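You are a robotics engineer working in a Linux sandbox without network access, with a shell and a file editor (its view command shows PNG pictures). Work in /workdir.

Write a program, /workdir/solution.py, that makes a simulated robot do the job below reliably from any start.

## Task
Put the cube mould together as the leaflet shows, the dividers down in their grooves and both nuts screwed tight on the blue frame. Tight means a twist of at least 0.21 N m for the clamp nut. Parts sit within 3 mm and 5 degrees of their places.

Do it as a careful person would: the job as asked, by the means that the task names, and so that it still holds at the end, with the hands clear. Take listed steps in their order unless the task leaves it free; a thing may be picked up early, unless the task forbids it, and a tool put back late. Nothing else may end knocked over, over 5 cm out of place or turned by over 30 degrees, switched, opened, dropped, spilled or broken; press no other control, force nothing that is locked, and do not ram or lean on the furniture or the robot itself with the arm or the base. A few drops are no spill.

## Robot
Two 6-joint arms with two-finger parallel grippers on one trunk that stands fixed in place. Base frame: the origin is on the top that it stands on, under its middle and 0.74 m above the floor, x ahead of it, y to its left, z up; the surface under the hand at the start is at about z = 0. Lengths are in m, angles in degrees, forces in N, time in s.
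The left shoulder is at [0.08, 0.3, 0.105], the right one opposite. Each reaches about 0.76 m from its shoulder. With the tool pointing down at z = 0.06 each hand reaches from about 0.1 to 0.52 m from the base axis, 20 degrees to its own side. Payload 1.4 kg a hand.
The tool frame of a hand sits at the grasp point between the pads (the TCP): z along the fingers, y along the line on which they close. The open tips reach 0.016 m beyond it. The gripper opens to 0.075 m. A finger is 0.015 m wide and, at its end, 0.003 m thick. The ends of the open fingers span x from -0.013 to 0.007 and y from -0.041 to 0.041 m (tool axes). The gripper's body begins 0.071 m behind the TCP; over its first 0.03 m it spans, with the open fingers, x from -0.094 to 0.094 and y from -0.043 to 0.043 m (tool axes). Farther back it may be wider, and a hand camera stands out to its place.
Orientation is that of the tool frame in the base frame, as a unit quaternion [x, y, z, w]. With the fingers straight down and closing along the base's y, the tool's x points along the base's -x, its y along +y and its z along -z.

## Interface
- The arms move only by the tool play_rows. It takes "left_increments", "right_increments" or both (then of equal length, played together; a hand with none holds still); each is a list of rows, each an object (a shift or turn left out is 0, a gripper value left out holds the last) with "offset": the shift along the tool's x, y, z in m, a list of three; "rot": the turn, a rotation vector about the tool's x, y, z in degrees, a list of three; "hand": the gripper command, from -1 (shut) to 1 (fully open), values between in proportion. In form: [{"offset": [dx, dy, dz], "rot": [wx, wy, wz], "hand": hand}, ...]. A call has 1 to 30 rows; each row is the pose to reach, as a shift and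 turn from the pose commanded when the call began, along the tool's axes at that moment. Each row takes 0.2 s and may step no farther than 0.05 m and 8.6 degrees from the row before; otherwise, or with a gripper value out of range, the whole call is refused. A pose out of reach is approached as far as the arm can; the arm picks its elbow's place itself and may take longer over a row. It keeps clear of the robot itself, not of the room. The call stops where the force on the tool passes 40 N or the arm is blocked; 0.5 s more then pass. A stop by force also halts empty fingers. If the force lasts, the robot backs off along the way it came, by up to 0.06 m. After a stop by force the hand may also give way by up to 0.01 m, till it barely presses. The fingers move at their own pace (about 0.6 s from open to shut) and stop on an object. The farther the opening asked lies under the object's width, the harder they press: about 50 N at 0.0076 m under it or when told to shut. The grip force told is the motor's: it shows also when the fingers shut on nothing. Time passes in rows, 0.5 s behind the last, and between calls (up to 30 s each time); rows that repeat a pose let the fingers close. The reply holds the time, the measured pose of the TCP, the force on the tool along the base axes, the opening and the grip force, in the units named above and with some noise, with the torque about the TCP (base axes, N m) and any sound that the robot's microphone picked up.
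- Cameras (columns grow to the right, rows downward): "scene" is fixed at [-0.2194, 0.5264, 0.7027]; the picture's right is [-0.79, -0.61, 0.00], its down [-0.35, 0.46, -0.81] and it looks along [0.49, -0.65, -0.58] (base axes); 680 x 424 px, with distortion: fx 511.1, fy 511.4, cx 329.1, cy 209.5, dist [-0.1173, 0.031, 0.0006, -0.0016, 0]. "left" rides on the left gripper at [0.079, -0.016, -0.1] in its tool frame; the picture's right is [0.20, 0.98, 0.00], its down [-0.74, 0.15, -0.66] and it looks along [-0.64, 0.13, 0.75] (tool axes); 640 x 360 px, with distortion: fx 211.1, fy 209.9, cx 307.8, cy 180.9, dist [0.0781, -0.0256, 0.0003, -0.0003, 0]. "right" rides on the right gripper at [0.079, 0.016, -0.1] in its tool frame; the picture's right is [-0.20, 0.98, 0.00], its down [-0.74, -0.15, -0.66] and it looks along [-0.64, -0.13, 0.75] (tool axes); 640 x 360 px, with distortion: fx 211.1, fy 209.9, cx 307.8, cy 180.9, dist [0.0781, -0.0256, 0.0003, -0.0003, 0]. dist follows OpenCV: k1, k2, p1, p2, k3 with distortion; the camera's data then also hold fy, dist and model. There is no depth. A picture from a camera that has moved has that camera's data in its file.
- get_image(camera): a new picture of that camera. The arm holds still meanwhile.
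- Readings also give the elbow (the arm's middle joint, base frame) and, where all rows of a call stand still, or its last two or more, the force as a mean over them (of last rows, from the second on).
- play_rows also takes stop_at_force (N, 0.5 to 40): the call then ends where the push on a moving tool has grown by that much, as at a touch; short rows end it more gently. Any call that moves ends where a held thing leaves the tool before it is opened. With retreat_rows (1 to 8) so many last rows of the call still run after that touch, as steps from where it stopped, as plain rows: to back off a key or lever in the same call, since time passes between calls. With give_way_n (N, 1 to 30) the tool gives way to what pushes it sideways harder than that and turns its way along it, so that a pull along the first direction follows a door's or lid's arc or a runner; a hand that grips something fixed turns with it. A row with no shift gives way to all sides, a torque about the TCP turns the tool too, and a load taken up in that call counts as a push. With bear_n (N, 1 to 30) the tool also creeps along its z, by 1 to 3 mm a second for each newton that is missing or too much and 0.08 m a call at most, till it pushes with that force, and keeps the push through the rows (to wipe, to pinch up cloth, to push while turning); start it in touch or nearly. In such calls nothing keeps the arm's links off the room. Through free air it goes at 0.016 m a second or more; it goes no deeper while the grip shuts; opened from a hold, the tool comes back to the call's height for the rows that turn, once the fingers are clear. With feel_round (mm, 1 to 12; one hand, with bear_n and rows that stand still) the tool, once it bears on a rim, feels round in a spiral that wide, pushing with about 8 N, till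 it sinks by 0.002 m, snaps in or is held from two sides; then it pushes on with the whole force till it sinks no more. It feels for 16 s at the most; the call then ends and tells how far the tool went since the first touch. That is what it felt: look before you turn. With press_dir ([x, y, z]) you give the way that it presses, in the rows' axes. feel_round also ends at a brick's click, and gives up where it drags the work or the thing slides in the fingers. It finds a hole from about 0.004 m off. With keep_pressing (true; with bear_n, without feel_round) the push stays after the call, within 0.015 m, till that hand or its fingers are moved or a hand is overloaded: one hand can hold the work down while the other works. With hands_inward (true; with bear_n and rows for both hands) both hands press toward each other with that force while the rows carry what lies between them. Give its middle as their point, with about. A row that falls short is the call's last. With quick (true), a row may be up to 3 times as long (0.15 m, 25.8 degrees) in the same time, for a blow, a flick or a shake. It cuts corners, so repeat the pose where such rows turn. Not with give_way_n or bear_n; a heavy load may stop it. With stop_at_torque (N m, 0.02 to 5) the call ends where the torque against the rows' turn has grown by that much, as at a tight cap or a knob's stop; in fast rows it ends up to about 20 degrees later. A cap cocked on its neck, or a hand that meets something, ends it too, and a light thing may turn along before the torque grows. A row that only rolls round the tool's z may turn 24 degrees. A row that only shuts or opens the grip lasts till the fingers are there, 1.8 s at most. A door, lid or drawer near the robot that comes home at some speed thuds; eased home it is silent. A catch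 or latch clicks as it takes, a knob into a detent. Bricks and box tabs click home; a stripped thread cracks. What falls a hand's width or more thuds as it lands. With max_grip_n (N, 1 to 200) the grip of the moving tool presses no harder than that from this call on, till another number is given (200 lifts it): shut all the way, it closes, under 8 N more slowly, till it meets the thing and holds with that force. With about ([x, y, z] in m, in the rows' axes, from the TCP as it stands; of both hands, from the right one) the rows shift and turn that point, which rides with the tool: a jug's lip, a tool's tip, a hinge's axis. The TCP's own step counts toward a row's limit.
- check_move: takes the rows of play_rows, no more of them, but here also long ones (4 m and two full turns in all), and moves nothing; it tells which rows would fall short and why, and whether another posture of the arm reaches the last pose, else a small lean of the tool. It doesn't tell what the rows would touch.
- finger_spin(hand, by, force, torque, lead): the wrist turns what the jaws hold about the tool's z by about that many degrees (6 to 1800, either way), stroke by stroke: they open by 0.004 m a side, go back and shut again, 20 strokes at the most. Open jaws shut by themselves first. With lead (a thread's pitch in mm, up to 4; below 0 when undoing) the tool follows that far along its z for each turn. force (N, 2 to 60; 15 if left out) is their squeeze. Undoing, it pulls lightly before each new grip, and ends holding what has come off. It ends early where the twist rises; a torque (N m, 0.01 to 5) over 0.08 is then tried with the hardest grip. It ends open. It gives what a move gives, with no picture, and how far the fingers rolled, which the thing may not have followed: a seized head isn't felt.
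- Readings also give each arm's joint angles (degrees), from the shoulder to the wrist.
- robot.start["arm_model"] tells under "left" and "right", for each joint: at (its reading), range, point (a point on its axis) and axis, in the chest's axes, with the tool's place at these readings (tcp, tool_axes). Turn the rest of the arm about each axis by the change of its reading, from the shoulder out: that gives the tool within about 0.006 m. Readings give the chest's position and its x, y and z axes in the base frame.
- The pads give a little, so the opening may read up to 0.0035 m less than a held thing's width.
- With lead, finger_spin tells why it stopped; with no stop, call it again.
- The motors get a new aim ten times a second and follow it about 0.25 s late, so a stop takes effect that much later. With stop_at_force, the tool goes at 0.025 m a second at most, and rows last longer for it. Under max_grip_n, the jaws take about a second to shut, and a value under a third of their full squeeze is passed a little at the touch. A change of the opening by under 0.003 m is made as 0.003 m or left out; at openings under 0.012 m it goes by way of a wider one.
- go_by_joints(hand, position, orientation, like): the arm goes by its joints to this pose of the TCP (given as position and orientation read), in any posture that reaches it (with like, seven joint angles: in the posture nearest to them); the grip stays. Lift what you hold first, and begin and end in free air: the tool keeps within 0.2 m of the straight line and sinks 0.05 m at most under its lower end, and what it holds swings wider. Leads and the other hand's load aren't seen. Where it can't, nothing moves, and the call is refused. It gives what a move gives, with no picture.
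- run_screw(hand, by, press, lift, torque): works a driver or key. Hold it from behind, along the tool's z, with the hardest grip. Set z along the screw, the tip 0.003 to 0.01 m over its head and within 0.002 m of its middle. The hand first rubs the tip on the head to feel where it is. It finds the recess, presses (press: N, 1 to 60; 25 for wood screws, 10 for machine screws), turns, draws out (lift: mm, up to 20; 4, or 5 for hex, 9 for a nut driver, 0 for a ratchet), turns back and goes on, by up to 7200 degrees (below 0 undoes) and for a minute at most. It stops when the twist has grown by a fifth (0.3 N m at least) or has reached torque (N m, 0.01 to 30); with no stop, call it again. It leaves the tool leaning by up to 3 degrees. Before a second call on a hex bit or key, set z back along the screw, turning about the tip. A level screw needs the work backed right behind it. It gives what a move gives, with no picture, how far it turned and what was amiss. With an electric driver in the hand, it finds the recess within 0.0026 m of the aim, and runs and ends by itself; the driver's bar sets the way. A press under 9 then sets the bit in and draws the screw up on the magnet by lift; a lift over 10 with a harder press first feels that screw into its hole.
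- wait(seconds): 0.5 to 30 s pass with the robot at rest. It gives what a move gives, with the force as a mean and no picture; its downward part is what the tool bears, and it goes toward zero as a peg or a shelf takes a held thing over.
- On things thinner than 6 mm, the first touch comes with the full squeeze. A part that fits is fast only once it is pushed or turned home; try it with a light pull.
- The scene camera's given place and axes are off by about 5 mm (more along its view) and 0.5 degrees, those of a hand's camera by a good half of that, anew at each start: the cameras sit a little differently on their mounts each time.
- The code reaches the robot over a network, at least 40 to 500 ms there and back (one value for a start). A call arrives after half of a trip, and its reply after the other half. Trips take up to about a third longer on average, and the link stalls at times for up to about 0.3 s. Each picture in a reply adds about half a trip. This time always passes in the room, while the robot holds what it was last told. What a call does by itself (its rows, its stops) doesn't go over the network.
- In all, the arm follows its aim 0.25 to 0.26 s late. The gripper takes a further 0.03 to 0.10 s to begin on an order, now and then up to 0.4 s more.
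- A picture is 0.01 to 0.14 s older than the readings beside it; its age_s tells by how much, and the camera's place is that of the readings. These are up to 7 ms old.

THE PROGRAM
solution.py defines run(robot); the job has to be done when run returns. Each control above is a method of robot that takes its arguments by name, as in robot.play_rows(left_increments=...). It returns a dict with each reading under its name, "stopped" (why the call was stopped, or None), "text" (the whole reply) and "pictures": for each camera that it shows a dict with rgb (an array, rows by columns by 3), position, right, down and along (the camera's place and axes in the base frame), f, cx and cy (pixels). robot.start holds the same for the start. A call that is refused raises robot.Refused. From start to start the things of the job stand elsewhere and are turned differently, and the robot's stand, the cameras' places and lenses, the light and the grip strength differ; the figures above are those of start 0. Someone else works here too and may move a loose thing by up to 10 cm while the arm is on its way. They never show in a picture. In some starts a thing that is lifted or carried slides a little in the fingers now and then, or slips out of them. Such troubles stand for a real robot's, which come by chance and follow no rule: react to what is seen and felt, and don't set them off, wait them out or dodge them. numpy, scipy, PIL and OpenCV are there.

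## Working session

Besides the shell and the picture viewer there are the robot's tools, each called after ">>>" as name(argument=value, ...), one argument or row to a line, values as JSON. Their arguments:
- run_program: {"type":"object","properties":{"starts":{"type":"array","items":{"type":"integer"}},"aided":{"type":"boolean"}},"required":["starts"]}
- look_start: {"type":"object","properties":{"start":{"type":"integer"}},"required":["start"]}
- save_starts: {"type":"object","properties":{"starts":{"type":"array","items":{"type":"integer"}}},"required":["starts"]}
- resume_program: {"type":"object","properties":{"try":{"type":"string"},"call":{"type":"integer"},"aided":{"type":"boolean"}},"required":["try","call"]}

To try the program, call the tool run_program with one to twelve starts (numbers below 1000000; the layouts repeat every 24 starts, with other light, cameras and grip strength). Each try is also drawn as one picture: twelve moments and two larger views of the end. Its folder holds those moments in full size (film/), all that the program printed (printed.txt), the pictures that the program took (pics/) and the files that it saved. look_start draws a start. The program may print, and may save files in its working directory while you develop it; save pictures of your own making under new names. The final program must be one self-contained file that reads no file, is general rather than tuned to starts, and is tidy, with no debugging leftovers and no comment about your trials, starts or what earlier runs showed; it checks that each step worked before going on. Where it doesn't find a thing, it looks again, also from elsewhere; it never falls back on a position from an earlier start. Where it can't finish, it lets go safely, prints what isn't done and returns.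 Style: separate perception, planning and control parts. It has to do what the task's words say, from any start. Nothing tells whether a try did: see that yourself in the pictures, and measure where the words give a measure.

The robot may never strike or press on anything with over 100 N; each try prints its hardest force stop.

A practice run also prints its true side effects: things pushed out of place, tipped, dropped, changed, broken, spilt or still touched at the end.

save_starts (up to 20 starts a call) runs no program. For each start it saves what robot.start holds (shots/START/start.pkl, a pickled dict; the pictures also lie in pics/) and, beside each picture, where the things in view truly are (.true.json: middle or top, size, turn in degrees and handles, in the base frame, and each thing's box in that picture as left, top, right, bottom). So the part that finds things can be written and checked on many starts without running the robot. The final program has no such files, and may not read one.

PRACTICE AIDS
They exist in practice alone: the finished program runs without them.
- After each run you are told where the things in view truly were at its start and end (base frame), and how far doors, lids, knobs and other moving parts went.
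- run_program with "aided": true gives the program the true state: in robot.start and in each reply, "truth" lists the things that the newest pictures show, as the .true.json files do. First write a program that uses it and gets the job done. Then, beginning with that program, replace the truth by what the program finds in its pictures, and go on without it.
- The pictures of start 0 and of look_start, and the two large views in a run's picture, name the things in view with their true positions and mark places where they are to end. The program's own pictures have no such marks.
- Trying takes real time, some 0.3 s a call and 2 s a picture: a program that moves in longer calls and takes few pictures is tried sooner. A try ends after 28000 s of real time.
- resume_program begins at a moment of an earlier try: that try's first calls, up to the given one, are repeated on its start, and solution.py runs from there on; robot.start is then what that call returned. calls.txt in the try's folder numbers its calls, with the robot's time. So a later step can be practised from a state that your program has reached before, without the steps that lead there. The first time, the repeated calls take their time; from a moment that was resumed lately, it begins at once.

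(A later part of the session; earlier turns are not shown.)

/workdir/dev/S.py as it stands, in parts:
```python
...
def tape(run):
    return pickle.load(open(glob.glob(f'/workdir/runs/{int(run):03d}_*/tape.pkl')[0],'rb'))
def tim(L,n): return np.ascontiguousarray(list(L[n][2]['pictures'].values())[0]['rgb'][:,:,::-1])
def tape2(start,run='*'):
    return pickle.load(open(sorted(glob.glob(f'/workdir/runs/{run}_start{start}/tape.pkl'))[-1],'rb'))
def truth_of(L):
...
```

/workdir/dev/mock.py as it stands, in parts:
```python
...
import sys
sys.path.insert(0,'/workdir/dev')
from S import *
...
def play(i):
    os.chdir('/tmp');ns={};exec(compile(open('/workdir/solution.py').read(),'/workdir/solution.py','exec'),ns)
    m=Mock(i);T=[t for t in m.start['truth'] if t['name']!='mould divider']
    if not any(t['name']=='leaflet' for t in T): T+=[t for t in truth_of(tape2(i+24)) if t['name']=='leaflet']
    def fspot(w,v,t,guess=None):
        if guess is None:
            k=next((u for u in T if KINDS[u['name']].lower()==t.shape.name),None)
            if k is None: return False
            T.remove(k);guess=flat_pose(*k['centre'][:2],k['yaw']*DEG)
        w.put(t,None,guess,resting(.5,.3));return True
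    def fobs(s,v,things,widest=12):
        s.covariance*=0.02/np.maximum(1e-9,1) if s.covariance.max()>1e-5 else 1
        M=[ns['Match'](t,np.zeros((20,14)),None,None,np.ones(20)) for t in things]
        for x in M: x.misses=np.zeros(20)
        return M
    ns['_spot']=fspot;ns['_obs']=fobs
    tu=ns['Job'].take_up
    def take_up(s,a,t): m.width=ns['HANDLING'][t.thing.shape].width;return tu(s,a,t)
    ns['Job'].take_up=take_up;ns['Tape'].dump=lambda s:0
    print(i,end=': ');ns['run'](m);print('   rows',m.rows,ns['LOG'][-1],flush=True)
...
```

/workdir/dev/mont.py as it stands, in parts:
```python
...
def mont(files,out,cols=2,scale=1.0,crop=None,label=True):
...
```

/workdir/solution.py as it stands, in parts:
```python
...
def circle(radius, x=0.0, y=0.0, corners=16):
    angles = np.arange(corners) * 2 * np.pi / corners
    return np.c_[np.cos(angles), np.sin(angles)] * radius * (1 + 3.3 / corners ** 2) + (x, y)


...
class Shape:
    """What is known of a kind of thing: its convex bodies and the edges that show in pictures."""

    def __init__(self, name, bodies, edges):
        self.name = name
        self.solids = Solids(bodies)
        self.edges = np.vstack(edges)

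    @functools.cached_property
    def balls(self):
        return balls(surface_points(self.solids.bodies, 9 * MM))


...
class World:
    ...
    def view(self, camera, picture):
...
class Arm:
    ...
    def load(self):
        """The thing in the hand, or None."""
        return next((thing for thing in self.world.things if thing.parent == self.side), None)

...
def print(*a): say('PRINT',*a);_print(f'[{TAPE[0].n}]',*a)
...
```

```bash
cd /workdir && cat > dev/rp.py <<'EOF'
"""replays a try with the program it ran; keeps the last fit of each picture"""
import sys,pickle,glob,os,io,contextlib
import numpy as np,cv2
sys.path.insert(0,'/workdir/dev')
from mont import mont
class Stop(BaseException): pass
class Rp:
    class Refused(Exception): pass
    def __init__(s,L,upto): s.L,s.n,s.upto,s.start=L,0,upto,L[0][2]
    def __getattr__(s,name):
        def call(**kw):
            if s.n>=s.upto or s.n+1>=len(s.L): raise Stop()
            s.n+=1;e=s.L[s.n]
            if e[0]!=name: print('DIVERGED',s.n);raise Stop()
            if isinstance(e[2],tuple): raise s.Refused(e[2][1])
            return e[2]
        return call
def folder(start,run='*'): return sorted(glob.glob(f'/workdir/runs/{run}_start{start}'))[-1]
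def rp(start,upto=10**6,run='*',keep=(),hook=None):
    d=folder(start,run);L=pickle.load(open(d+'/tape.pkl','rb'));os.chdir('/tmp')
    ns={};exec(compile(open(d+'/solution.py').read(),d+'/solution.py','exec'),ns)
    R=Rp(L,upto);fits={};jobs=[];ns['Tape'].dump=lambda s:0;ns['_print']=lambda *a:0
    ob=ns['World'].observe
    def obs(s,v,things,*a,**k):
        M=ob(s,v,things,*a,**k)
        if R.n in keep: fits.setdefault(R.n,[]).append((v,M))
        return M
    ns['World'].observe=obs
    ini=ns['Job'].__init__
    def init(s,r): jobs.append(s);ini(s,r)
    ns['Job'].__init__=init
    if hook: hook(ns,R)
    try: ns['run'](R)
    except Stop: pass
    return ns,jobs[0],fits,L
def draw(view,matches,k=2,crop=None):
    im=(np.clip(view.colours*(190,158,108)/255,0,1)**0.8*255).astype(np.uint8)[:,:,::-1]
    im=cv2.resize(im,None,fx=k,fy=k,interpolation=cv2.INTER_CUBIC);allp=[]
    for m in matches:
        if not len(m.edges): continue
        px=m.found-m.normals*np.where(np.isfinite(m.misses),m.misses,0)[:,None]
        for p,ok in zip(px,m.agreeing):
            if np.abs(p).max()<2000: cv2.circle(im,(int(((p[0]+.5)*k-.5)*16),int(((p[1]+.5)*k-.5)*16)),12,(0,255,0) if ok else (0,0,255),-1,cv2.LINE_AA,4)
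        allp.append(px)
    if crop is not None:
        if len(crop)==2:
            c=np.median(allp[0],0) if allp else view.size/2
            x0=int(np.clip(c[0]-crop[0]/2,0,view.size[0]-crop[0]));y0=int(np.clip(c[1]-crop[1]/2,0,view.size[1]-crop[1]));crop=(x0,y0,x0+crop[0],y0+crop[1])
        im=im[int(crop[1]*k):int(crop[3]*k),int(crop[0]*k):int(crop[2]*k)]
    return np.ascontiguousarray(im)
def lab(im,t):
    im=im.copy();cv2.putText(im,str(t),(3,14),0,0.5,(0,0,255),1);return im
def tim(L,n): return np.ascontiguousarray(list(L[n][2]['pictures'].values())[0]['rgb'][:,:,::-1])
def tp(start,run='*'): return pickle.load(open(folder(start,run)+'/tape.pkl','rb'))
EOF
cat dev/mont.py; sed -n 151,400p runs/017_start48/log.txt | cut -c1-200 | head -20; echo; grep -v "^\[[0-9]*\]   check_base base" runs/017_start58/log.txt | sed -n 20,80p | cut -c1-160
```

```text
import sys,cv2,numpy as np
def mont(files,out,cols=2,scale=1.0,crop=None,label=True):
    ims=[]
    for f in files:
        im=cv2.imread(f) if isinstance(f,str) else f
        if crop: im=im[crop[1]:crop[3],crop[0]:crop[2]]
        if scale!=1: im=cv2.resize(im,None,fx=scale,fy=scale,interpolation=cv2.INTER_CUBIC if scale>1 else cv2.INTER_AREA)
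        im=im.copy()
        if isinstance(f,str) and label: cv2.putText(im,f.split('/')[-1][:-4],(3,14),0,0.45,(0,0,255),1)
        ims.append(im)
    h=max(i.shape[0] for i in ims);w=max(i.shape[1] for i in ims)
    ims=[cv2.copyMakeBorder(i,0,h-i.shape[0],0,w-i.shape[1],0) for i in ims]
    while len(ims)%cols: ims.append(np.zeros_like(ims[0]))
    cv2.imwrite(out,np.vstack([np.hstack(ims[i:i+cols]) for i in range(0,len(ims),cols)]))
if __name__=='__main__':
    mont(sys.argv[4:],sys.argv[1],int(sys.argv[2]),float(sys.argv[3]))
[315]   work_in True depth [ 6.96 11.1 ] miss [-0.1 -0.2 -0.5  0.2 -0.3 -0.1] F [-0.4 -0.1 -2.6]
[317]   check_base divider:28/31 base:47/52 wall:176/181 wall:159/159 divider:22/23 divider:19/23 divider:22/23 [-0.3  0.2 -0.4  0.1  1.5  0.7]
[318] PRINT Trouble: the right arm was stopped: out of reach
[319] PRINT Trouble: no way was found to bring a divider to its place
[320] PRINT Trouble: no way was found to bring a divider to its place
[320] PRINT Trouble: no way was found to bring a divider to its place
[320] PRINT Trouble: no way was found to bring a divider to its place
[320] PRINT Trouble: no way was found to bring a divider to its place
[320] PRINT Trouble: no way was found to bring a divider to its place
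[320] PRINT Trouble: no way was found to bring a divider to its place
[320] PRINT Giving up: no way was found to bring a divider to its place
[322]   check_base divider:45/45 base:3/3 wall:0/0 wall:0/0 divider:0/0 divider:0/0 divider:0/0 [-0.8  0.3 -0.7  0.2 -0.7 -0.1]
[325]   press_down miss [ 0.9 -0.2  1.8 -0.3 -0.3  0.1] F [2.6 2.3 5.3]
[329]   spot right divider (0.334,-0.011,0.000,15)  [-0.1 -0.1  0.  -0.  -0.  -0.3]
[331] PRINT Not done: a divider is not in its place; a frame is not in its place; a nut is not in its place; a nut is not in its place
[331] cpu 43

[46]   spot left wall (0.214,0.228,0.000,-107)  [-0.9 -1.   0.  -0.  -0.   0.3]
[48]   spot left nut (0.545,0.230,-0.000,10)  [ 1.5 -4.3 -0.   0.  -0.  -0.7]
[48] take_up wall left lean 0 at [ 3. -0. 37.] cost 0.0 -> base (0.000,0.033,0.012,0)
[51]   spot left wall (0.417,0.204,-0.000,88)  [ 1.1  0.1 -0.   0.  -0.   0.1]
[57]   take_up gap 0.0159 sag [3.09 0.12 9.98] F [-0.1 -0.9 -5.3] M [ 0.01 -0.03 -0.01]
[59]   check_base wall:88/95 base:86/86 [ 1.9 -0.1 -1.  -0.1  0.3 -0.1]
[62]   check_base wall:89/96 base:82/82 [ 2.  -0.1 -0.8 -0.1  0.3 -0.1]
[64]   work_in True depth [4.16 5.95] miss [ 1.2  0.6  0.4  0.2 -0.5  0.1] F [-0.4  1.1 -4. ]
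[65]   check_base wall:86/94 base:80/80 [ 2.  -0.  -0.9 -0.1  0.3 -0.2]
[66]   press_down miss [ 1.  -0.1 -0.7 -0.4 -0.1  0.2] F [ 2.2 -4.6  5.3]
[70]   check_base wall:170/176 base:81/81 wall:170/176 [-0.   0.  -0.4  0.1 -0.1  0.2]
[70]   put_in wall [ 0.1 -0.  -0.1  0.1 -0.   0.1]
[70] take_up wall left lean 6 at [-2.98  0.   36.69] cost 0.2 -> base (0.000,-0.033,0.012,180)
[72]   spot left wall (0.216,0.229,-0.000,-106)  [-0.6  1.5 -0.  -0.   0.   0.1]
[77]   take_up gap 0.0159 sag [ 3.03 -1.78  4.23] F [-0.1 -0.1 -4.4] M [ 0.05 -0.02  0.  ]
[79]   check_base wall:94/98 base:3/3 wall:160/172 [ 0.1  0.2 -0.4 -0.   0.1  0.1]
[84]   check_base wall:93/98 base:3/3 wall:166/171 [ 0.3  0.2 -0.2  0.  -0.   0. ]
[87]   work_in True depth [4.48 3.73] miss [-0.8  0.7  1.4  0.3  0.2  0.1] F [ 1.2 -1.6 -4.2]
[88]   check_base wall:95/100 base:1/1 wall:154/168 [ 0.1  0.2 -0.2 -0.  -0.1  0.1]
[89]   press_down miss [-0.4  0.7  0.2  1.3 -0.2 -0.2] F [ 2.8 -3.5  3.5]
[93]   check_base wall:173/173 base:54/54 wall:161/168 wall:173/173 [ 0.2 -0.4  0.1 -0.4 -0.1  0.1]
[93]   put_in wall [-0.1  0.1  0.   0.   0.   0.1]
[93] take_up divider right lean 6 at [-0.   -2.98 47.69] cost 0.2 -> base (-0.084,0.000,0.012,0)
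[96]   spot right holder (0.253,-0.369,-0.000,85)  [  -5.8    6.7    0.     0.    -0.  -179.9]
[96] PRINT Trouble: the holder is not where it was
[98] take_up divider right lean 6 at [-0.   -2.98 47.69] cost 0.2 -> base (-0.084,0.000,0.012,0)
[100]   spot right holder (0.250,-0.376,-0.000,-95)  [  -6.2    2.     0.     0.1   -0.  -179.9]
[100] PRINT Trouble: the holder is not where it was
[102] take_up divider right lean 6 at [-0.   -2.98 47.69] cost 0.2 -> base (-0.084,0.000,0.012,0)
[104]   spot right holder (0.252,-0.370,-0.000,85)  [ -5.9   1.3   0.   -0.1   0.  179.8]
[104] PRINT Trouble: the holder is not where it was
[106] take_up divider right lean 6 at [-0.   -2.98 47.69] cost 0.2 -> base (-0.084,0.000,0.012,0)
[108]   spot right holder (0.250,-0.375,0.000,-95)  [  -5.9    1.4    0.     0.2   -0.  -179.8]
[108] PRINT Trouble: the holder is not where it was
[110] take_up divider right lean 6 at [-0.   -2.98 47.69] cost 0.2 -> base (-0.084,0.000,0.012,0)
[112]   spot right holder (0.252,-0.370,0.000,85)  [ -5.3   1.9  -0.   -0.2   0.  179.9]
[112] PRINT Trouble: the holder is not where it was
[114] take_up divider right lean 6 at [-0.   -2.98 47.69] cost 0.2 -> base (-0.084,0.000,0.012,0)
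[116]   spot right holder (0.251,-0.376,0.000,-95)  [  -5.3    0.8    0.     0.2   -0.  -179.9]
[116] PRINT Trouble: the holder is not where it was
[118] take_up divider right lean 6 at [-0.   -2.98 47.69] cost 0.2 -> base (-0.084,0.000,0.012,0)
[120]   spot right holder (0.252,-0.370,0.000,85)  [ -5.8   0.4  -0.   -0.3   0.  179.8]
[120] PRINT Trouble: the holder is not where it was
[122] take_up divider right lean 6 at [-0.   -2.98 47.69] cost 0.2 -> base (-0.084,0.000,0.012,0)
[124]   spot right holder (0.251,-0.376,0.000,-95)  [  -6.1    0.6   -0.     0.3   -0.  -179.8]
[124] PRINT Trouble: the holder is not where it was
[126] PRINT Giving up: the holder is not where it was
[127] PRINT Not done: a divider is not in its place; a divider is not in its place; a divider is not in its place; a divider is not in its place; a frame is not
[127] cpu 41
```

```bash
cd /workdir && awk -F'[][]' '$2>=195 && $2<=360' runs/017_start49/log.txt | cut -c1-210 | sed 's/check_base/cb/'
```

```text
[195]   press_down miss [ 1.1 -2.6  1.5 -0.2 -0.6 -0.3] F [1.8 0.9 5.2]
[199]   cb divider:26/38 base:63/75 wall:199/204 wall:152/160 divider:19/23 divider:26/38 divider:24/24 [ 0.3 -0.   1.4  0.3 -1.7  0.1]
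[199]   cb base:60/75 wall:199/203 wall:152/160 divider:19/23 divider:22/23 divider:24/24 
[199]   put_in divider [ 1.2 -0.2  0.1  0.   0.2 -0.1]
[199] take_up divider right lean 6 at [-0.   -2.98 47.69] cost 0.3 -> base (-0.084,0.000,0.012,0)
[202]   spot right holder (0.198,-0.523,0.000,114)  [-0.9 -1.5  0.   0.  -0.  -0.1]
[207]   take_up gap 0.0055 sag [ 0.52 -0.95  2.88] F [-0.2  0.1 -2.5] M [ 0.02 -0.01  0.03]
[210]   cb divider:45/53 base:49/49 wall:173/173 wall:171/172 divider:21/23 divider:22/23 divider:23/24 [ 0.5 -0.   0.2 -0.2 -0.3  0.1]
[215]   cb divider:39/52 base:31/34 wall:167/177 wall:165/173 divider:18/23 divider:26/28 divider:22/23 [ 0.6 -0.   0.2 -0.2 -0.5 -0. ]
[219]   work_in True depth [2.62] miss [ 0.3  0.4  2.4  0.1 -0.  -0. ] F [ 0.7 -0.1 -1. ]
[221]   work_in True depth [5.26 9.91] miss [ 0.2  1.9  0.8  0.7  0.2 -0.1] F [-0.4 -0.9 -1.7]
[223]   cb divider:29/36 base:44/50 wall:176/180 wall:158/164 divider:18/23 divider:28/34 divider:23/23 [ 0.4 -0.   0.3 -0.4 -0.8 -0.2]
[224]   press_down miss [ 0.5  2.  -1.1  0.7 -0.  -0. ] F [ 2.3 -0.5  3. ]
[228]   cb divider:33/42 base:43/49 wall:172/174 wall:168/174 divider:18/23 divider:27/40 divider:23/23 divider:33/42 [-2.4  0.2  2.3 -1.1  2.1 -0.5]
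[228] PRINT Trouble: the divider does not sit in its place
[230] take_up divider right lean 6 at [-0.   -2.98 47.69] cost 0.8 -> base (-0.084,0.000,0.012,0)
[232]   cb divider:32/43 base:43/47 wall:174/175 wall:167/173 divider:19/24 divider:27/40 divider:23/23 divider:32/43 [-3.7  0.3  2.2 -0.4  4.1  0.8]
[238]   take_up gap 0.0055 sag [ 1.4  -0.16  4.82] F [-2.8 -1.1 -3. ] M [-0.03 -0.03  0.02]
[240]   cb divider:37/51 base:40/43 wall:169/173 wall:176/176 divider:20/25 divider:27/43 divider:23/23 [-0.9  0.1  0.3 -0.1 -1.2  0.4]
[243]   cb divider:33/50 base:38/38 wall:175/189 wall:170/174 divider:20/25 divider:23/33 divider:22/23 [-1.5  0.1  0.9  0.1  0.   0.4]
[246]   work_in True depth [3.95] miss [ 0.8  0.3  1.  -0.1 -0.4 -0.1] F [ 1.6  0.6 -1.4]
[248]   work_in True depth [4.43 9.35] miss [ 0.3  1.1  1.6  1.  -0.4  0.3] F [-1.5 -0.7 -2.2]
[250]   cb divider:30/36 base:49/53 wall:174/183 wall:156/163 divider:20/25 divider:24/38 divider:21/23 [-1.8  0.3  0.7 -0.1  1.7  0.5]
[251]   press_down miss [ 0.9 -0.7  1.6  0.2 -0.7 -0.2] F [3.2 0.3 6.2]
[255]   cb divider:17/23 base:35/49 wall:189/196 wall:169/176 divider:21/25 divider:26/38 divider:23/23 divider:17/23 [-0.   0.   0.1 -2.  -0.6 -1.1]
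[255]   cb base:38/49 wall:181/188 wall:167/174 divider:21/25 divider:26/38 divider:23/23 divider:16/23 
[255]   put_in divider [ 0.4 -0.4  0.   0.1  0.1 -0.8]
[255] take_up frame right lean 0 at [ 3.  33.  17.5] cost 0.2 -> base (0.000,0.000,0.062,0)
[257]   spot right frame (0.370,-0.597,0.000,108)  [3.2 0.8 0.  0.  0.  0. ]
[264]   take_up gap 0.0156 sag [0.59 0.45 7.82] F [-0.9  1.2 -4. ] M [0.02 0.08 0.  ]
[266]   cb frame:114/162 base:0/0 wall:40/42 wall:61/64 divider:0/0 divider:12/33 divider:23/23 divider:10/10 [-0.  -0.  -0.6  0.2 -0.3 -0.2]
[269]   cb frame:117/163 base:0/0 wall:31/37 wall:66/70 divider:0/0 divider:5/25 divider:22/23 divider:4/4 [ 0.  -0.  -0.8  0.3 -0.2 -0.1]
[271]   work_in True depth [5.02 3.26] miss [-0.8  0.8  1.4  0.2  0.5 -0. ] F [ 1.1  0.1 -4.7]
[272]   cb frame:119/164 base:0/0 wall:16/33 wall:61/66 divider:0/0 divider:8/25 divider:20/23 divider:1/1 [ 0.   0.1 -1.   0.5 -0.2 -0.1]
[273]   press_down miss [ 0.2  0.  -1.4 -0.2  0.7  0.1] F [ 1.3 -1.3  4. ]
[277]   cb frame:197/210 base:53/54 frame:197/210 wall:0/0 wall:0/22 divider:0/0 divider:16/16 divider:17/24 divider:0/0 [-0.2  0.   2.5 -0.7  0.6  0.2]
[277] PRINT Trouble: the frame does not sit in its place
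[279] take_up frame right lean 0 at [ 3.  33.  17.5] cost 0.2 -> base (0.000,0.000,0.062,0)
[281]   cb frame:209/215 base:53/54 frame:209/215 wall:0/0 wall:0/24 divider:0/0 divider:16/16 divider:18/24 divider:0/0 [-0.2  0.1  3.  -1.1  0.5  0.2]
[285]   take_up gap 0.0156 sag [1.62 0.86 5.69] F [-0.9  0.3 -6.1] M [-0.02  0.08 -0.03]
[287]   cb frame:123/165 base:0/0 wall:36/38 wall:64/66 divider:0/0 divider:0/20 divider:23/24 divider:7/7 [ 0.1 -0.1  1.9  0.3  0.3 -0.1]
[290]   cb frame:121/165 base:0/0 wall:33/37 wall:63/69 divider:0/0 divider:0/19 divider:22/24 divider:5/5 [-0.4 -0.1  1.8  0.4  0.3 -0. ]
[293]   work_in True depth [8.33 4.34] miss [-1.2  0.2 -0.8  0.2  1.  -0.1] F [ 1.8 -0.5 -2.8]
[294]   cb frame:122/166 base:0/0 wall:14/33 wall:58/65 divider:0/0 divider:4/18 divider:20/24 divider:1/3 [-0.6  0.   1.2  0.6  1.2 -0. ]
[295]   press_down miss [-2.  -0.2 -0.4 -0.6  1.4 -0.1] F [ 1.8 -1.4  4.1]
[298]   work_in False depth [ 5.91 -2.03] miss [-1.8 -0.3 12.6 -1.1  1.9 -0.1] F [-0.4 -1.3  5.1]
[301]   cb frame:124/166 base:0/0 wall:36/39 wall:65/70 divider:0/0 divider:4/20 divider:21/24 divider:7/7 [-0.6  0.1  1.   0.8  2.9  0. ]
[304]   cb frame:124/168 base:0/0 wall:23/37 wall:58/69 divider:0/0 divider:18/19 divider:21/24 divider:4/5 [-0.9  0.1  0.8  1.   2.9  0. ]
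[309]   work_in True depth [6.87 5.25] miss [-1.6  0.4 -0.6 -0.3  0.4 -0.4] F [ 1.  -0.2 -4.1]
[310]   cb frame:117/168 base:0/0 wall:0/0 wall:57/64 divider:0/0 divider:15/18 divider:23/24 divider:0/3 [-1.   0.2  0.2  1.1  3.9 -0. ]
[311]   press_down miss [-1.4  0.1  2.2 -0.9  0.6 -0.1] F [ 3.7 -1.3  8.9]
[314]   work_in False depth [ 3.79 -4.48] miss [-1.3 -0.4 15.4 -1.6  2.   0. ] F [-1.6 -1.5  7.9]
[317]   cb frame:140/170 base:0/0 wall:25/39 wall:118/118 divider:0/0 divider:1/20 divider:23/24 divider:8/8 [-0.9  0.2  0.5  1.1  5.8  0.1]
[320]   cb frame:122/167 base:0/0 wall:34/37 wall:57/66 divider:0/0 divider:18/20 divider:21/24 divider:5/8 [-1.1  0.2  0.4  1.2  5.7  0.1]
[324]   work_in True depth [5.44 3.62] miss [-1.3  0.2  1.  -0.2  0.5 -0.3] F [ 0.   0.3 -4.2]
[325]   cb frame:113/167 base:0/0 wall:23/27 wall:56/65 divider:0/0 divider:14/19 divider:23/24 divider:5/5 [-1.5  0.3  0.1  1.3  6.2  0. ]
[326]   press_down miss [-2.3  0.2  1.6 -0.6  0.8 -0.4] F [ 3.2 -1.8  6.9]
[329]   work_in False depth [ 3.43 -4.5 ] miss [-2.  -0.1 16.5 -1.5  1.9 -0.3] F [ 0.4 -1.7  8.7]
[332]   cb frame:144/167 base:0/0 wall:17/39 wall:128/134 divider:0/0 divider:18/20 divider:19/24 divider:9/9 [-1.7  0.3  0.2  1.2  7.4  0. ]
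[334]   cb frame:116/167 base:0/0 wall:15/37 wall:60/65 divider:0/0 divider:19/20 divider:24/24 divider:6/6 [-2.   0.3  0.1  1.4  7.4 -0. ]
[339]   work_in True depth [4.4  2.92] miss [-2.5  0.5  1.8 -0.5  0.4 -0.3] F [ 1.6 -0.1 -2.9]
[340]   cb frame:113/168 base:0/0 wall:15/34 wall:56/61 divider:0/0 divider:18/19 divider:21/24 divider:6/6 [-2.8  0.4 -0.1  1.4  8.2 -0. ]
[341]   press_down miss [-2.9 -0.3  1.5 -1.   0.8 -0. ] F [ 3.2 -1.9  7.2]
[344]   work_in False depth [ 3.83 -4.58] miss [-2.5 -0.7 16.9 -1.8  2.  -0.1] F [ 0.4 -2.   7.1]
[347]   cb frame:138/166 base:0/0 wall:17/27 wall:128/130 divider:0/0 divider:19/20 divider:19/24 divider:9/9 [-3.2  0.4  0.   1.5 10.1 -0.1]
[347] PRINT Trouble: the frame does not go into its place
[350]   cb frame:138/167 base:0/0 wall:0/0 wall:129/132 divider:0/0 divider:19/20 divider:21/24 divider:9/9 [-3.1  0.5 -0.1  1.7 10.1 -0.1]
[353]   cb frame:121/166 base:0/0 wall:10/21 wall:66/68 divider:0/0 divider:20/20 divider:24/24 divider:8/8 [-3.1  0.5 -0.2  1.8 10.1 -0.1]
```

```bash
cd /workdir && export OMP_NUM_THREADS=1 && cat > /tmp/v.py <<'EOF'
import sys;sys.path.insert(0,'/workdir/dev')
from rp import *
st=int(sys.argv[1]);K=[int(a) for a in sys.argv[4:]];k=float(sys.argv[2]);crop=eval(sys.argv[3])
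ns,job,fits,L=rp(st,max(K),keep=K,run=os.environ.get('RUN','*'))
ims=[lab(draw(*fits[n][0],k,crop),n) if n in fits else lab(tim(L,n),n) for n in K]
mont(ims,'/workdir/pics/m.png',2 if len(K)>1 else 1)
EOF
python3 /tmp/v.py 49 3 "(260,170)" 199 228 255 277
```

```text
(no output)
```

View /workdir/pics/m.png

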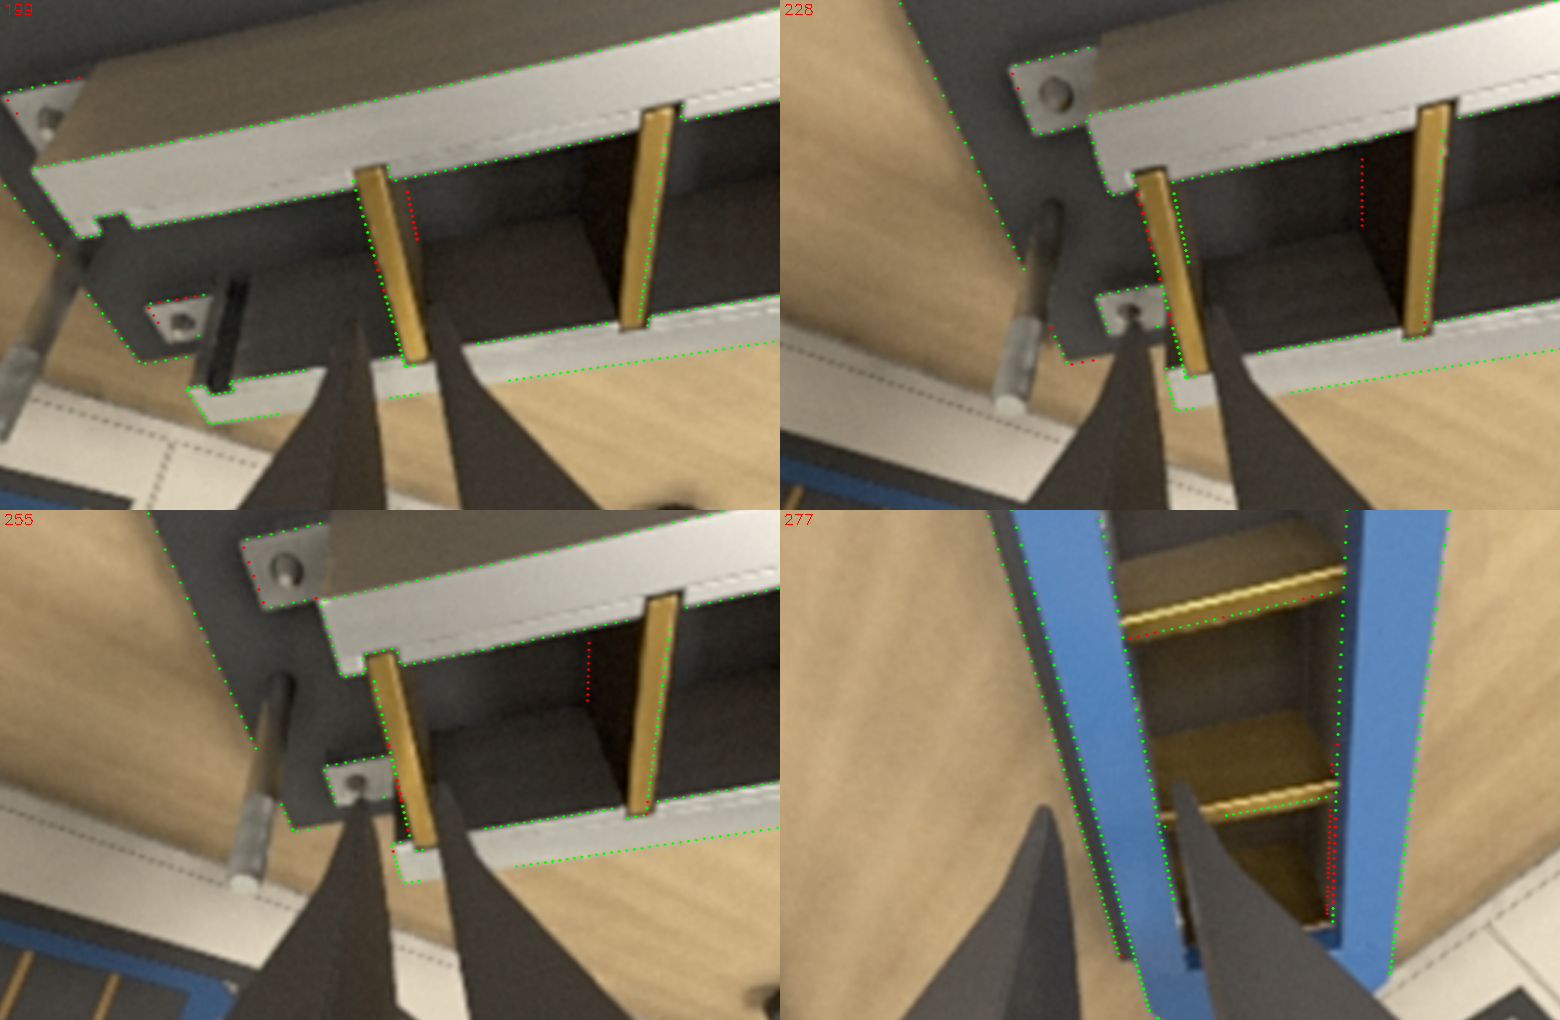

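```bash
cd /workdir && awk -F'[][]' '$2>=470' runs/017_start49/log.txt | cut -c1-200 | sed 's/check_base/cb/;s/divider/d/g;s/wall/w/g' | head -100
```

```text
[470]   press_down miss [-2.2 -0.4  3.8 -1.   0.8 -0.1] F [-1.2  0.1 10.2]
[473]   work_in False depth [ 3.72 -8.41] miss [-2.8 -0.7 21.3 -1.2  2.9  0.1] F [-4.1 -0.3 10.8]
[476]   cb frame:139/186 base:0/0 w:30/34 w:100/113 d:0/0 d:23/23 d:24/24 d:17/17 [-4.6  0.5  0.4  1.3 27.7 -0.3]
[476] PRINT Trouble: the frame does not go into its place
[479]   cb frame:138/185 base:0/0 w:30/34 w:98/110 d:0/0 d:23/23 d:23/24 d:19/19 [-4.6  0.5  0.4  1.3 27.7 -0.3]
[483]   cb frame:134/187 base:0/0 w:29/33 w:96/112 d:0/0 d:23/23 d:23/24 d:15/17 [-4.6  0.5  0.4  1.3 27.7 -0.3]
[486]   work_in True depth [5.88 3.79] miss [-1.6 -0.1  0.7 -0.1  0.5 -0.3] F [ 0.7 -0.8 -4.3]
[487]   cb frame:128/187 base:0/0 w:26/30 w:47/55 d:0/0 d:22/22 d:23/24 d:15/16 [-4.7  0.4  0.6  0.9 28.2 -0.3]
[488]   press_down miss [-2.7  0.1  3.5 -1.5  1.5  0. ] F [-2.4 -0.1  8.3]
[491]   work_in False depth [ 3.51 -6.86] miss [-2.8 -0.3 20.9 -1.6  2.5 -0. ] F [-5.3 -0.8  9.2]
[494]   cb frame:137/190 base:0/0 w:17/18 w:92/106 d:0/0 d:23/23 d:21/24 d:15/17 [-4.9  0.5  0.7  1.1 29.6 -0.2]
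[497]   cb frame:140/190 base:0/0 w:30/31 w:93/111 d:0/0 d:23/23 d:23/24 d:16/18 [-4.9  0.5  0.7  1.1 29.6 -0.2]
[499]   work_in True depth [5.62 2.36] miss [-2.4 -0.2  1.5 -0.1  0.8 -0.3] F [ 0.3  0.2 -3. ]
[500]   cb frame:158/195 base:0/0 w:24/27 w:43/53 d:0/0 d:23/23 d:24/24 d:18/18 [-5.1  0.6  0.4  1.1 30.7 -0.3]
[501]   press_down miss [-2.4 -0.4  4.3 -1.3  1.6  0.2] F [-3.4  0.8  9.7]
[504]   work_in False depth [ 3.75 -8.65] miss [-3.  -0.5 21.4 -1.3  3.   0.2] F [-5.8 -0.8 10.4]
[507]   cb frame:141/190 base:0/0 w:29/30 w:85/100 d:0/0 d:23/23 d:24/24 d:19/19 [-5.1  0.5  0.8  1.1 31.9 -0.3]
[512]   cb frame:139/188 base:0/0 w:29/30 w:82/104 d:0/0 d:23/23 d:24/24 d:16/19 [-5.2  0.5  0.8  1.1 31.8 -0.2]
[516]   work_in True depth [6.29 2.77] miss [-2.5  0.1  1.   0.1  0.9 -0.4] F [ 2.9  1.1 -2.3]
[517]   cb frame:158/203 base:0/0 w:22/26 w:74/83 d:0/0 d:23/23 d:23/24 d:18/18 [-5.4  0.5  0.8  0.8 33.2 -0.3]
[518]   press_down miss [-2.3 -0.3  4.1 -1.1  1.3 -0. ] F [-3.   1.8 10.7]
[521]   work_in False depth [ 3.91 -9.19] miss [-3.2 -0.2 22.3 -1.3  3.2 -0.1] F [-5.8  0.5 11.5]
[524]   cb frame:152/196 base:0/0 w:30/30 w:76/92 d:0/0 d:23/23 d:0/0 d:17/19 [-5.3  0.2  1.4  0.6 34.7 -0.1]
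[529]   cb frame:153/195 base:0/0 w:27/29 w:74/93 d:0/0 d:23/23 d:23/24 d:20/20 [-5.5  0.3  1.4  0.7 34.7 -0.2]
[533]   work_in True depth [5.76 0.23] miss [-2.4  0.6  2.5 -0.2  1.4 -0.3] F [ 1.  -1.6 -3.4]
[534]   cb frame:153/200 base:0/0 w:22/22 w:66/86 d:0/0 d:22/23 d:24/24 d:19/20 [-5.7  0.3  1.4  0.3 36.  -0.2]
[535]   press_down miss [-3.  -0.3  3.7 -0.9  1.8 -0. ] F [-2.9  1.9 11.3]
[538]   work_in False depth [ 5.49 -9.94] miss [-3.6 -0.3 21.5 -1.2  3.7 -0. ] F [-5.3  0.8 11.3]
[541]   cb frame:153/203 base:0/0 w:24/24 w:57/73 d:0/0 d:23/23 d:0/0 d:18/20 [-5.8  0.2  1.8  0.5 38.  -0.1]
[541] PRINT Trouble: the frame does not go into its place
[544]   cb frame:193/202 base:44/45 w:0/0 w:0/0 d:0/0 d:0/0 d:0/0 d:0/0 [-5.8  0.1  1.8  0.5 38.  -0.1]
[548]   press_down miss [-4.7 -4.3  5.9 -0.8  2.2  0.2] F [-5.6 -1.4 14.2]
[552]   spot right frame (0.245,0.083,0.000,-164)  [ 2.7  3.3  0.  -0.  -0.   0.5]
[552] take_up frame right lean 0 at [ 3.  33.  17.5] cost 0.2 -> base (0.000,0.000,0.062,0)
[554]   spot right frame (0.243,0.082,0.000,-164)  [ 2.6  0.3  0.  -0.  -0.   0.1]
[559]   take_up gap 0.0156 sag [0.04 2.12 9.5 ] F [ 0.5 -0.2 -4.1] M [-0.1   0.04 -0.01]
[561]   cb frame:126/163 base:0/0 w:39/40 w:65/67 d:0/0 d:17/21 d:20/24 d:6/6 [-0.  -0.1 -0.4  0.1  0.1 -0.1]
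[564]   cb frame:121/163 base:0/0 w:19/36 w:62/64 d:0/0 d:19/19 d:22/24 d:3/3 [-0.  -0.1 -0.5  0.2  0.1 -0.1]
[566]   work_in True depth [4.47 5.41] miss [ 0.1  0.4  0.6  0.2 -0.2 -0.2] F [ 1.7  0.2 -2.7]
[567]   cb frame:118/163 base:0/0 w:21/33 w:61/64 d:0/0 d:18/18 d:21/24 d:1/1 [ 0.1 -0.  -0.6  0.4  0.1 -0.1]
[568]   press_down miss [-0.3  0.6 -0.2 -0.2  0.3 -0.2] F [ 2.5 -0.3  6.6]
[572]   cb frame:154/171 base:54/54 frame:154/171 w:0/0 w:0/0 d:0/0 d:14/15 d:21/24 d:0/0 [ 0.2  0.3  1.2 -0.9  0.3  0. ]
[572]   cb base:54/54 frame:119/119 w:0/0 w:0/0 d:0/0 d:14/15 d:21/24 d:0/0 
[572]   put_in frame [ 0.   0.4  0.4 -0.2  0.2  0. ]
[572] take_up nut right lean 0 at [-3.  0. 20.] cost 0.0 -> base (0.120,0.000,0.082,0)
[574]   spot right nut (0.331,-0.020,0.000,16)  [0.2 0.4 0.  0.  0.  1. ]
[580]   take_up gap 0.0286 sag [-0.64  1.19  5.47] F [-0.4  0.3 -1.8] M [-0.02 -0.01 -0.05]
[582]   cb nut:18/24 base:88/88 frame:86/96 w:12/12 w:12/12 d:0/0 d:1/2 d:7/7 d:0/0 [-0.8 -0.2  0.4  0.1  0.3  0. ]
[585]   cb nut:17/24 base:82/83 frame:76/83 w:13/13 w:11/11 d:0/0 d:4/4 d:9/9 d:0/0 [-1.1 -0.1  0.8  0.   1.1  0. ]
[588]   work_in True depth [5.52 5.52] miss [ 0.2  0.  -0.   0.2 -0.3 -0.2] F [1.  0.3 0.2]
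[589]   cb nut:14/24 base:83/83 frame:65/70 w:13/13 w:12/12 d:0/0 d:2/4 d:7/9 d:0/0 [-1.  -0.1  0.6 -0.   1.6  0. ]
[590]   press_down miss [ 0.6  0.1 -1.3  0.2 -0.4 -0.2] F [ 2.8 -0.3  4.7]
[594]   cb nut:42/42 base:82/83 frame:104/116 w:12/12 w:11/11 nut:42/42 d:0/0 d:6/10 d:11/14 d:0/0 [-0.3  0.  -1.   0.2 -2.3 -0. ]
[594]   cb base:83/83 frame:105/116 w:12/12 w:11/11 nut:42/42 d:0/0 d:4/9 d:12/15 d:0/0 
[594]   put_in nut [ 0.2 -0.1 -0.2  0.   0.  -0. ]
[594] take_up nut right lean 0 at [-3.  0. 20.] cost 0.0 -> base (-0.120,0.000,0.082,0)
[596]   spot right nut (0.444,-0.043,0.000,15)  [ 1.1 -2.6  0.   0.  -0.  -1.8]
[601]   take_up gap 0.0286 sag [-0.52  0.25  1.92] F [-1.1 -0.6 -1.8] M [ 0.01 -0.02  0.01]
[603]   cb nut:21/23 base:111/113 frame:87/120 w:7/22 w:0/0 nut:12/12 d:0/0 d:0/14 d:0/16 d:0/0 [ 0.4  0.   0.2  0.   1.3 -0. ]
[605]   cb nut:22/23 base:108/112 frame:90/123 w:7/25 w:0/0 nut:10/10 d:0/0 d:0/12 d:0/14 d:0/0 [ 0.3  0.   0.3  0.   1.4 -0. ]
[607]   work_in True depth [5.38 5.38] miss [-1.4  0.3  0.1  0.1  0.5  0.2] F [ 1.9 -0.5 -0.8]
[608]   cb nut:19/23 base:106/110 frame:97/127 w:10/24 w:0/0 nut:11/11 d:0/0 d:0/10 d:0/12 d:0/0 [ 0.1  0.1  0.6  0.1  1.2 -0. ]
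[609]   press_down miss [-1.  -0.  -1.8 -0.   0.3  0.1] F [2.2 1.7 3.4]
[613]   cb nut:33/42 base:111/113 frame:121/149 w:11/23 w:0/0 nut:18/23 nut:33/42 d:0/0 d:0/10 d:0/10 d:0/0 [ 0.   0.7 -2.6 -0.9  0.4  0. ]
[613] PRINT Trouble: the nut does not sit in its place
[614] take_up nut right lean 6 at [-2.98  0.   19.69] cost 0.1 -> base (-0.120,0.000,0.082,0)
[616]   cb nut:39/42 base:21/21 frame:79/83 w:6/10 w:0/0 nut:0/0 nut:39/42 d:0/0 d:13/13 d:0/0 d:0/0 [ 0.3  0.9 -0.6  1.1 -0.8 -0.3]
[622]   take_up gap 0.0286 sag [-0.47  0.38  1.48] F [-1.6 -0.1 -1.2] M [-0.02  0.    0.03]
[624]   cb nut:23/23 base:19/19 frame:62/62 w:0/0 w:0/0 nut:0/0 d:0/0 d:0/0 d:0/0 d:0/0 [-0.1 -0.   0.7 -0.1 -1.8  0. ]
[627]   cb nut:23/23 base:20/20 frame:58/58 w:0/0 w:0/0 nut:0/0 d:0/0 d:0/0 d:0/0 d:0/0 [-0.2 -0.   0.6 -0.1 -1.3  0. ]
[631]   work_in True depth [4.12 4.12] miss [ 0.5 -0.1  1.4  0.1 -0.1 -0. ] F [ 0.8 -0.9 -1.2]
[632]   cb nut:23/23 base:18/18 frame:57/57 w:0/0 w:0/0 nut:0/0 d:0/0 d:0/0 d:0/0 d:0/0 [-0.2 -0.   0.5 -0.2 -1.2  0. ]
[633]   press_down miss [ 0.9 -0.6 -1.5  0.4 -0.5 -0.1] F [ 1.2 -1.5  3.9]
[637]   cb nut:42/42 base:19/19 frame:58/58 w:0/0 w:0/0 nut:0/0 nut:42/42 d:0/0 d:0/0 d:0/0 d:0/0 [-0.1  0.4 -0.9 -0.4 -1.1  0. ]
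[637]   cb base:19/19 frame:58/58 w:0/0 w:0/0 nut:0/0 nut:42/42 d:0/0 d:0/0 d:0/0 d:0/0 
[637]   put_in nut [-0.1 -0.4 -0.2  0.   0.   0. ]
[639]   cb nut:35/42 base:105/108 frame:91/98 w:6/16 w:0/0 nut:0/0 nut:35/42 d:0/0 d:0/2 d:0/0 d:0/0 [-0.2  0.4 -0.6 -0.1  0.  -0. ]
[642]   reach_for right span 236 lean 0
[649]   cb nut:32/42 base:71/74 frame:136/142 w:0/0 w:15/17 nut:0/0 nut:32/42 d:0/0 d:19/20 d:20/21 d:0/0 [-0.5  0.  -1.3 -0.4  0.  -0. ]
[675]   cb nut:32/42 base:71/73 frame:142/143 w:0/0 w:10/16 nut:0/0 nut:32/42 d:0/0 d:19/20 d:20/21 d:0/0 [-0.5 -0.1 -1.5 -0.5  0.  -0. ]
[703]   cb nut:35/42 base:73/76 frame:146/147 w:0/0 w:15/16 nut:0/0 nut:35/42 d:0/0 d:20/20 d:20/21 d:0/0 [-0.6 -0.2 -1.6 -0.7  0.  -0. ]
[719]   cb nut:29/42 base:24/24 frame:71/85 w:7/9 w:0/0 nut:0/0 nut:29/42 d:0/0 d:16/17 d:0/0 d:0/0 [-0.6 -0.1 -1.4 -0.7  0.1 -0. ]
[719]   run_down True
[722]   cb nut:41/42 base:23/23 frame:61/61 w:0/0 w:0/0 nut:41/42 nut:0/0 d:0/4 d:0/0 d:0/0 d:0/0 [-0.3 -0.  -0.3  0.1  0.   0. ]
[725]   reach_for right span 244 lean 0
[732]   cb nut:28/42 base:105/107 frame:128/131 w:0/0 w:7/28 nut:28/42 nut:16/22 d:0/0 d:0/8 d:4/5 d:0/0 [-0.4 -0.1 -0.2  0.1  0.  -0. ]
[759]   cb nut:24/42 base:105/107 frame:132/133 w:0/0 w:9/28 nut:24/42 nut:14/20 d:0/0 d:0/8 d:4/5 d:0/0 [-0.5 -0.2 -0.2 -0.  -0.   0. ]
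[784]   cb nut:24/42 base:107/107 frame:128/135 w:0/0 w:11/27 nut:24/42 nut:16/22 d:0/0 d:0/7 d:5/5 d:0/0 [-0.5 -0.2 -0.2 -0.1 -0.   0. ]
[800]   cb nut:37/42 base:74/74 frame:66/70 w:15/15 w:7/7 nut:37/42 nut:0/0 d:0/0 d:0/0 d:10/10 d:0/0 [-0.5 -0.2 -0.5 -0.1 -0.   0. ]
[800]   run_down True
[803]   cb nut:31/42 base:104/109 frame:92/103 w:1/16 w:0/0 nut:0/0 nut:31/42 d:0/0 d:0/2 d:0/0 d:0/0 [-0.5 -0.2 -1.3 -0.9  0.2 -0. ]
[806]   reach_for right span 236 lean 0
[820]   tighten (True, np.float64(0.54))
[824]   cb nut:40/42 base:23/23 frame:62/63 w:0/0 w:0/0 nut:40/42 nut:0/0 d:0/7 d:0/0 d:0/0 d:0/0 [-0.5 -0.1 -0.3  0.2  0.  -0. ]
[828]   reach_for right span 244 lean 0
[849]   tighten (True, np.float64(0.6))
[852]   cb nut:30/42 base:101/108 frame:97/106 w:5/15 w:0/0 nut:0/0 nut:30/42 d:0/0 d:0/3 d:0/0 d:0/0 [-0.5 -0.1 -1.3 -0.8  0.2 -0. ]
[856]   reach_for right span 236 lean 0
[876]   tighten (True, np.float64(0.53))
[879]   cb nut:39/42 base:23/23 frame:62/62 w:0/0 w:0/0 nut:39/42 nut:0/0 d:0/7 d:0/0 d:0/0 d:0/0 [-0.5 -0.1 -0.3  0.3  0.1 -0. ]
```

```bash
cd /workdir && export OMP_NUM_THREADS=1 && python3 /tmp/v.py 49 1.3 None 272 277 281 310
```

```text
(no output)
```

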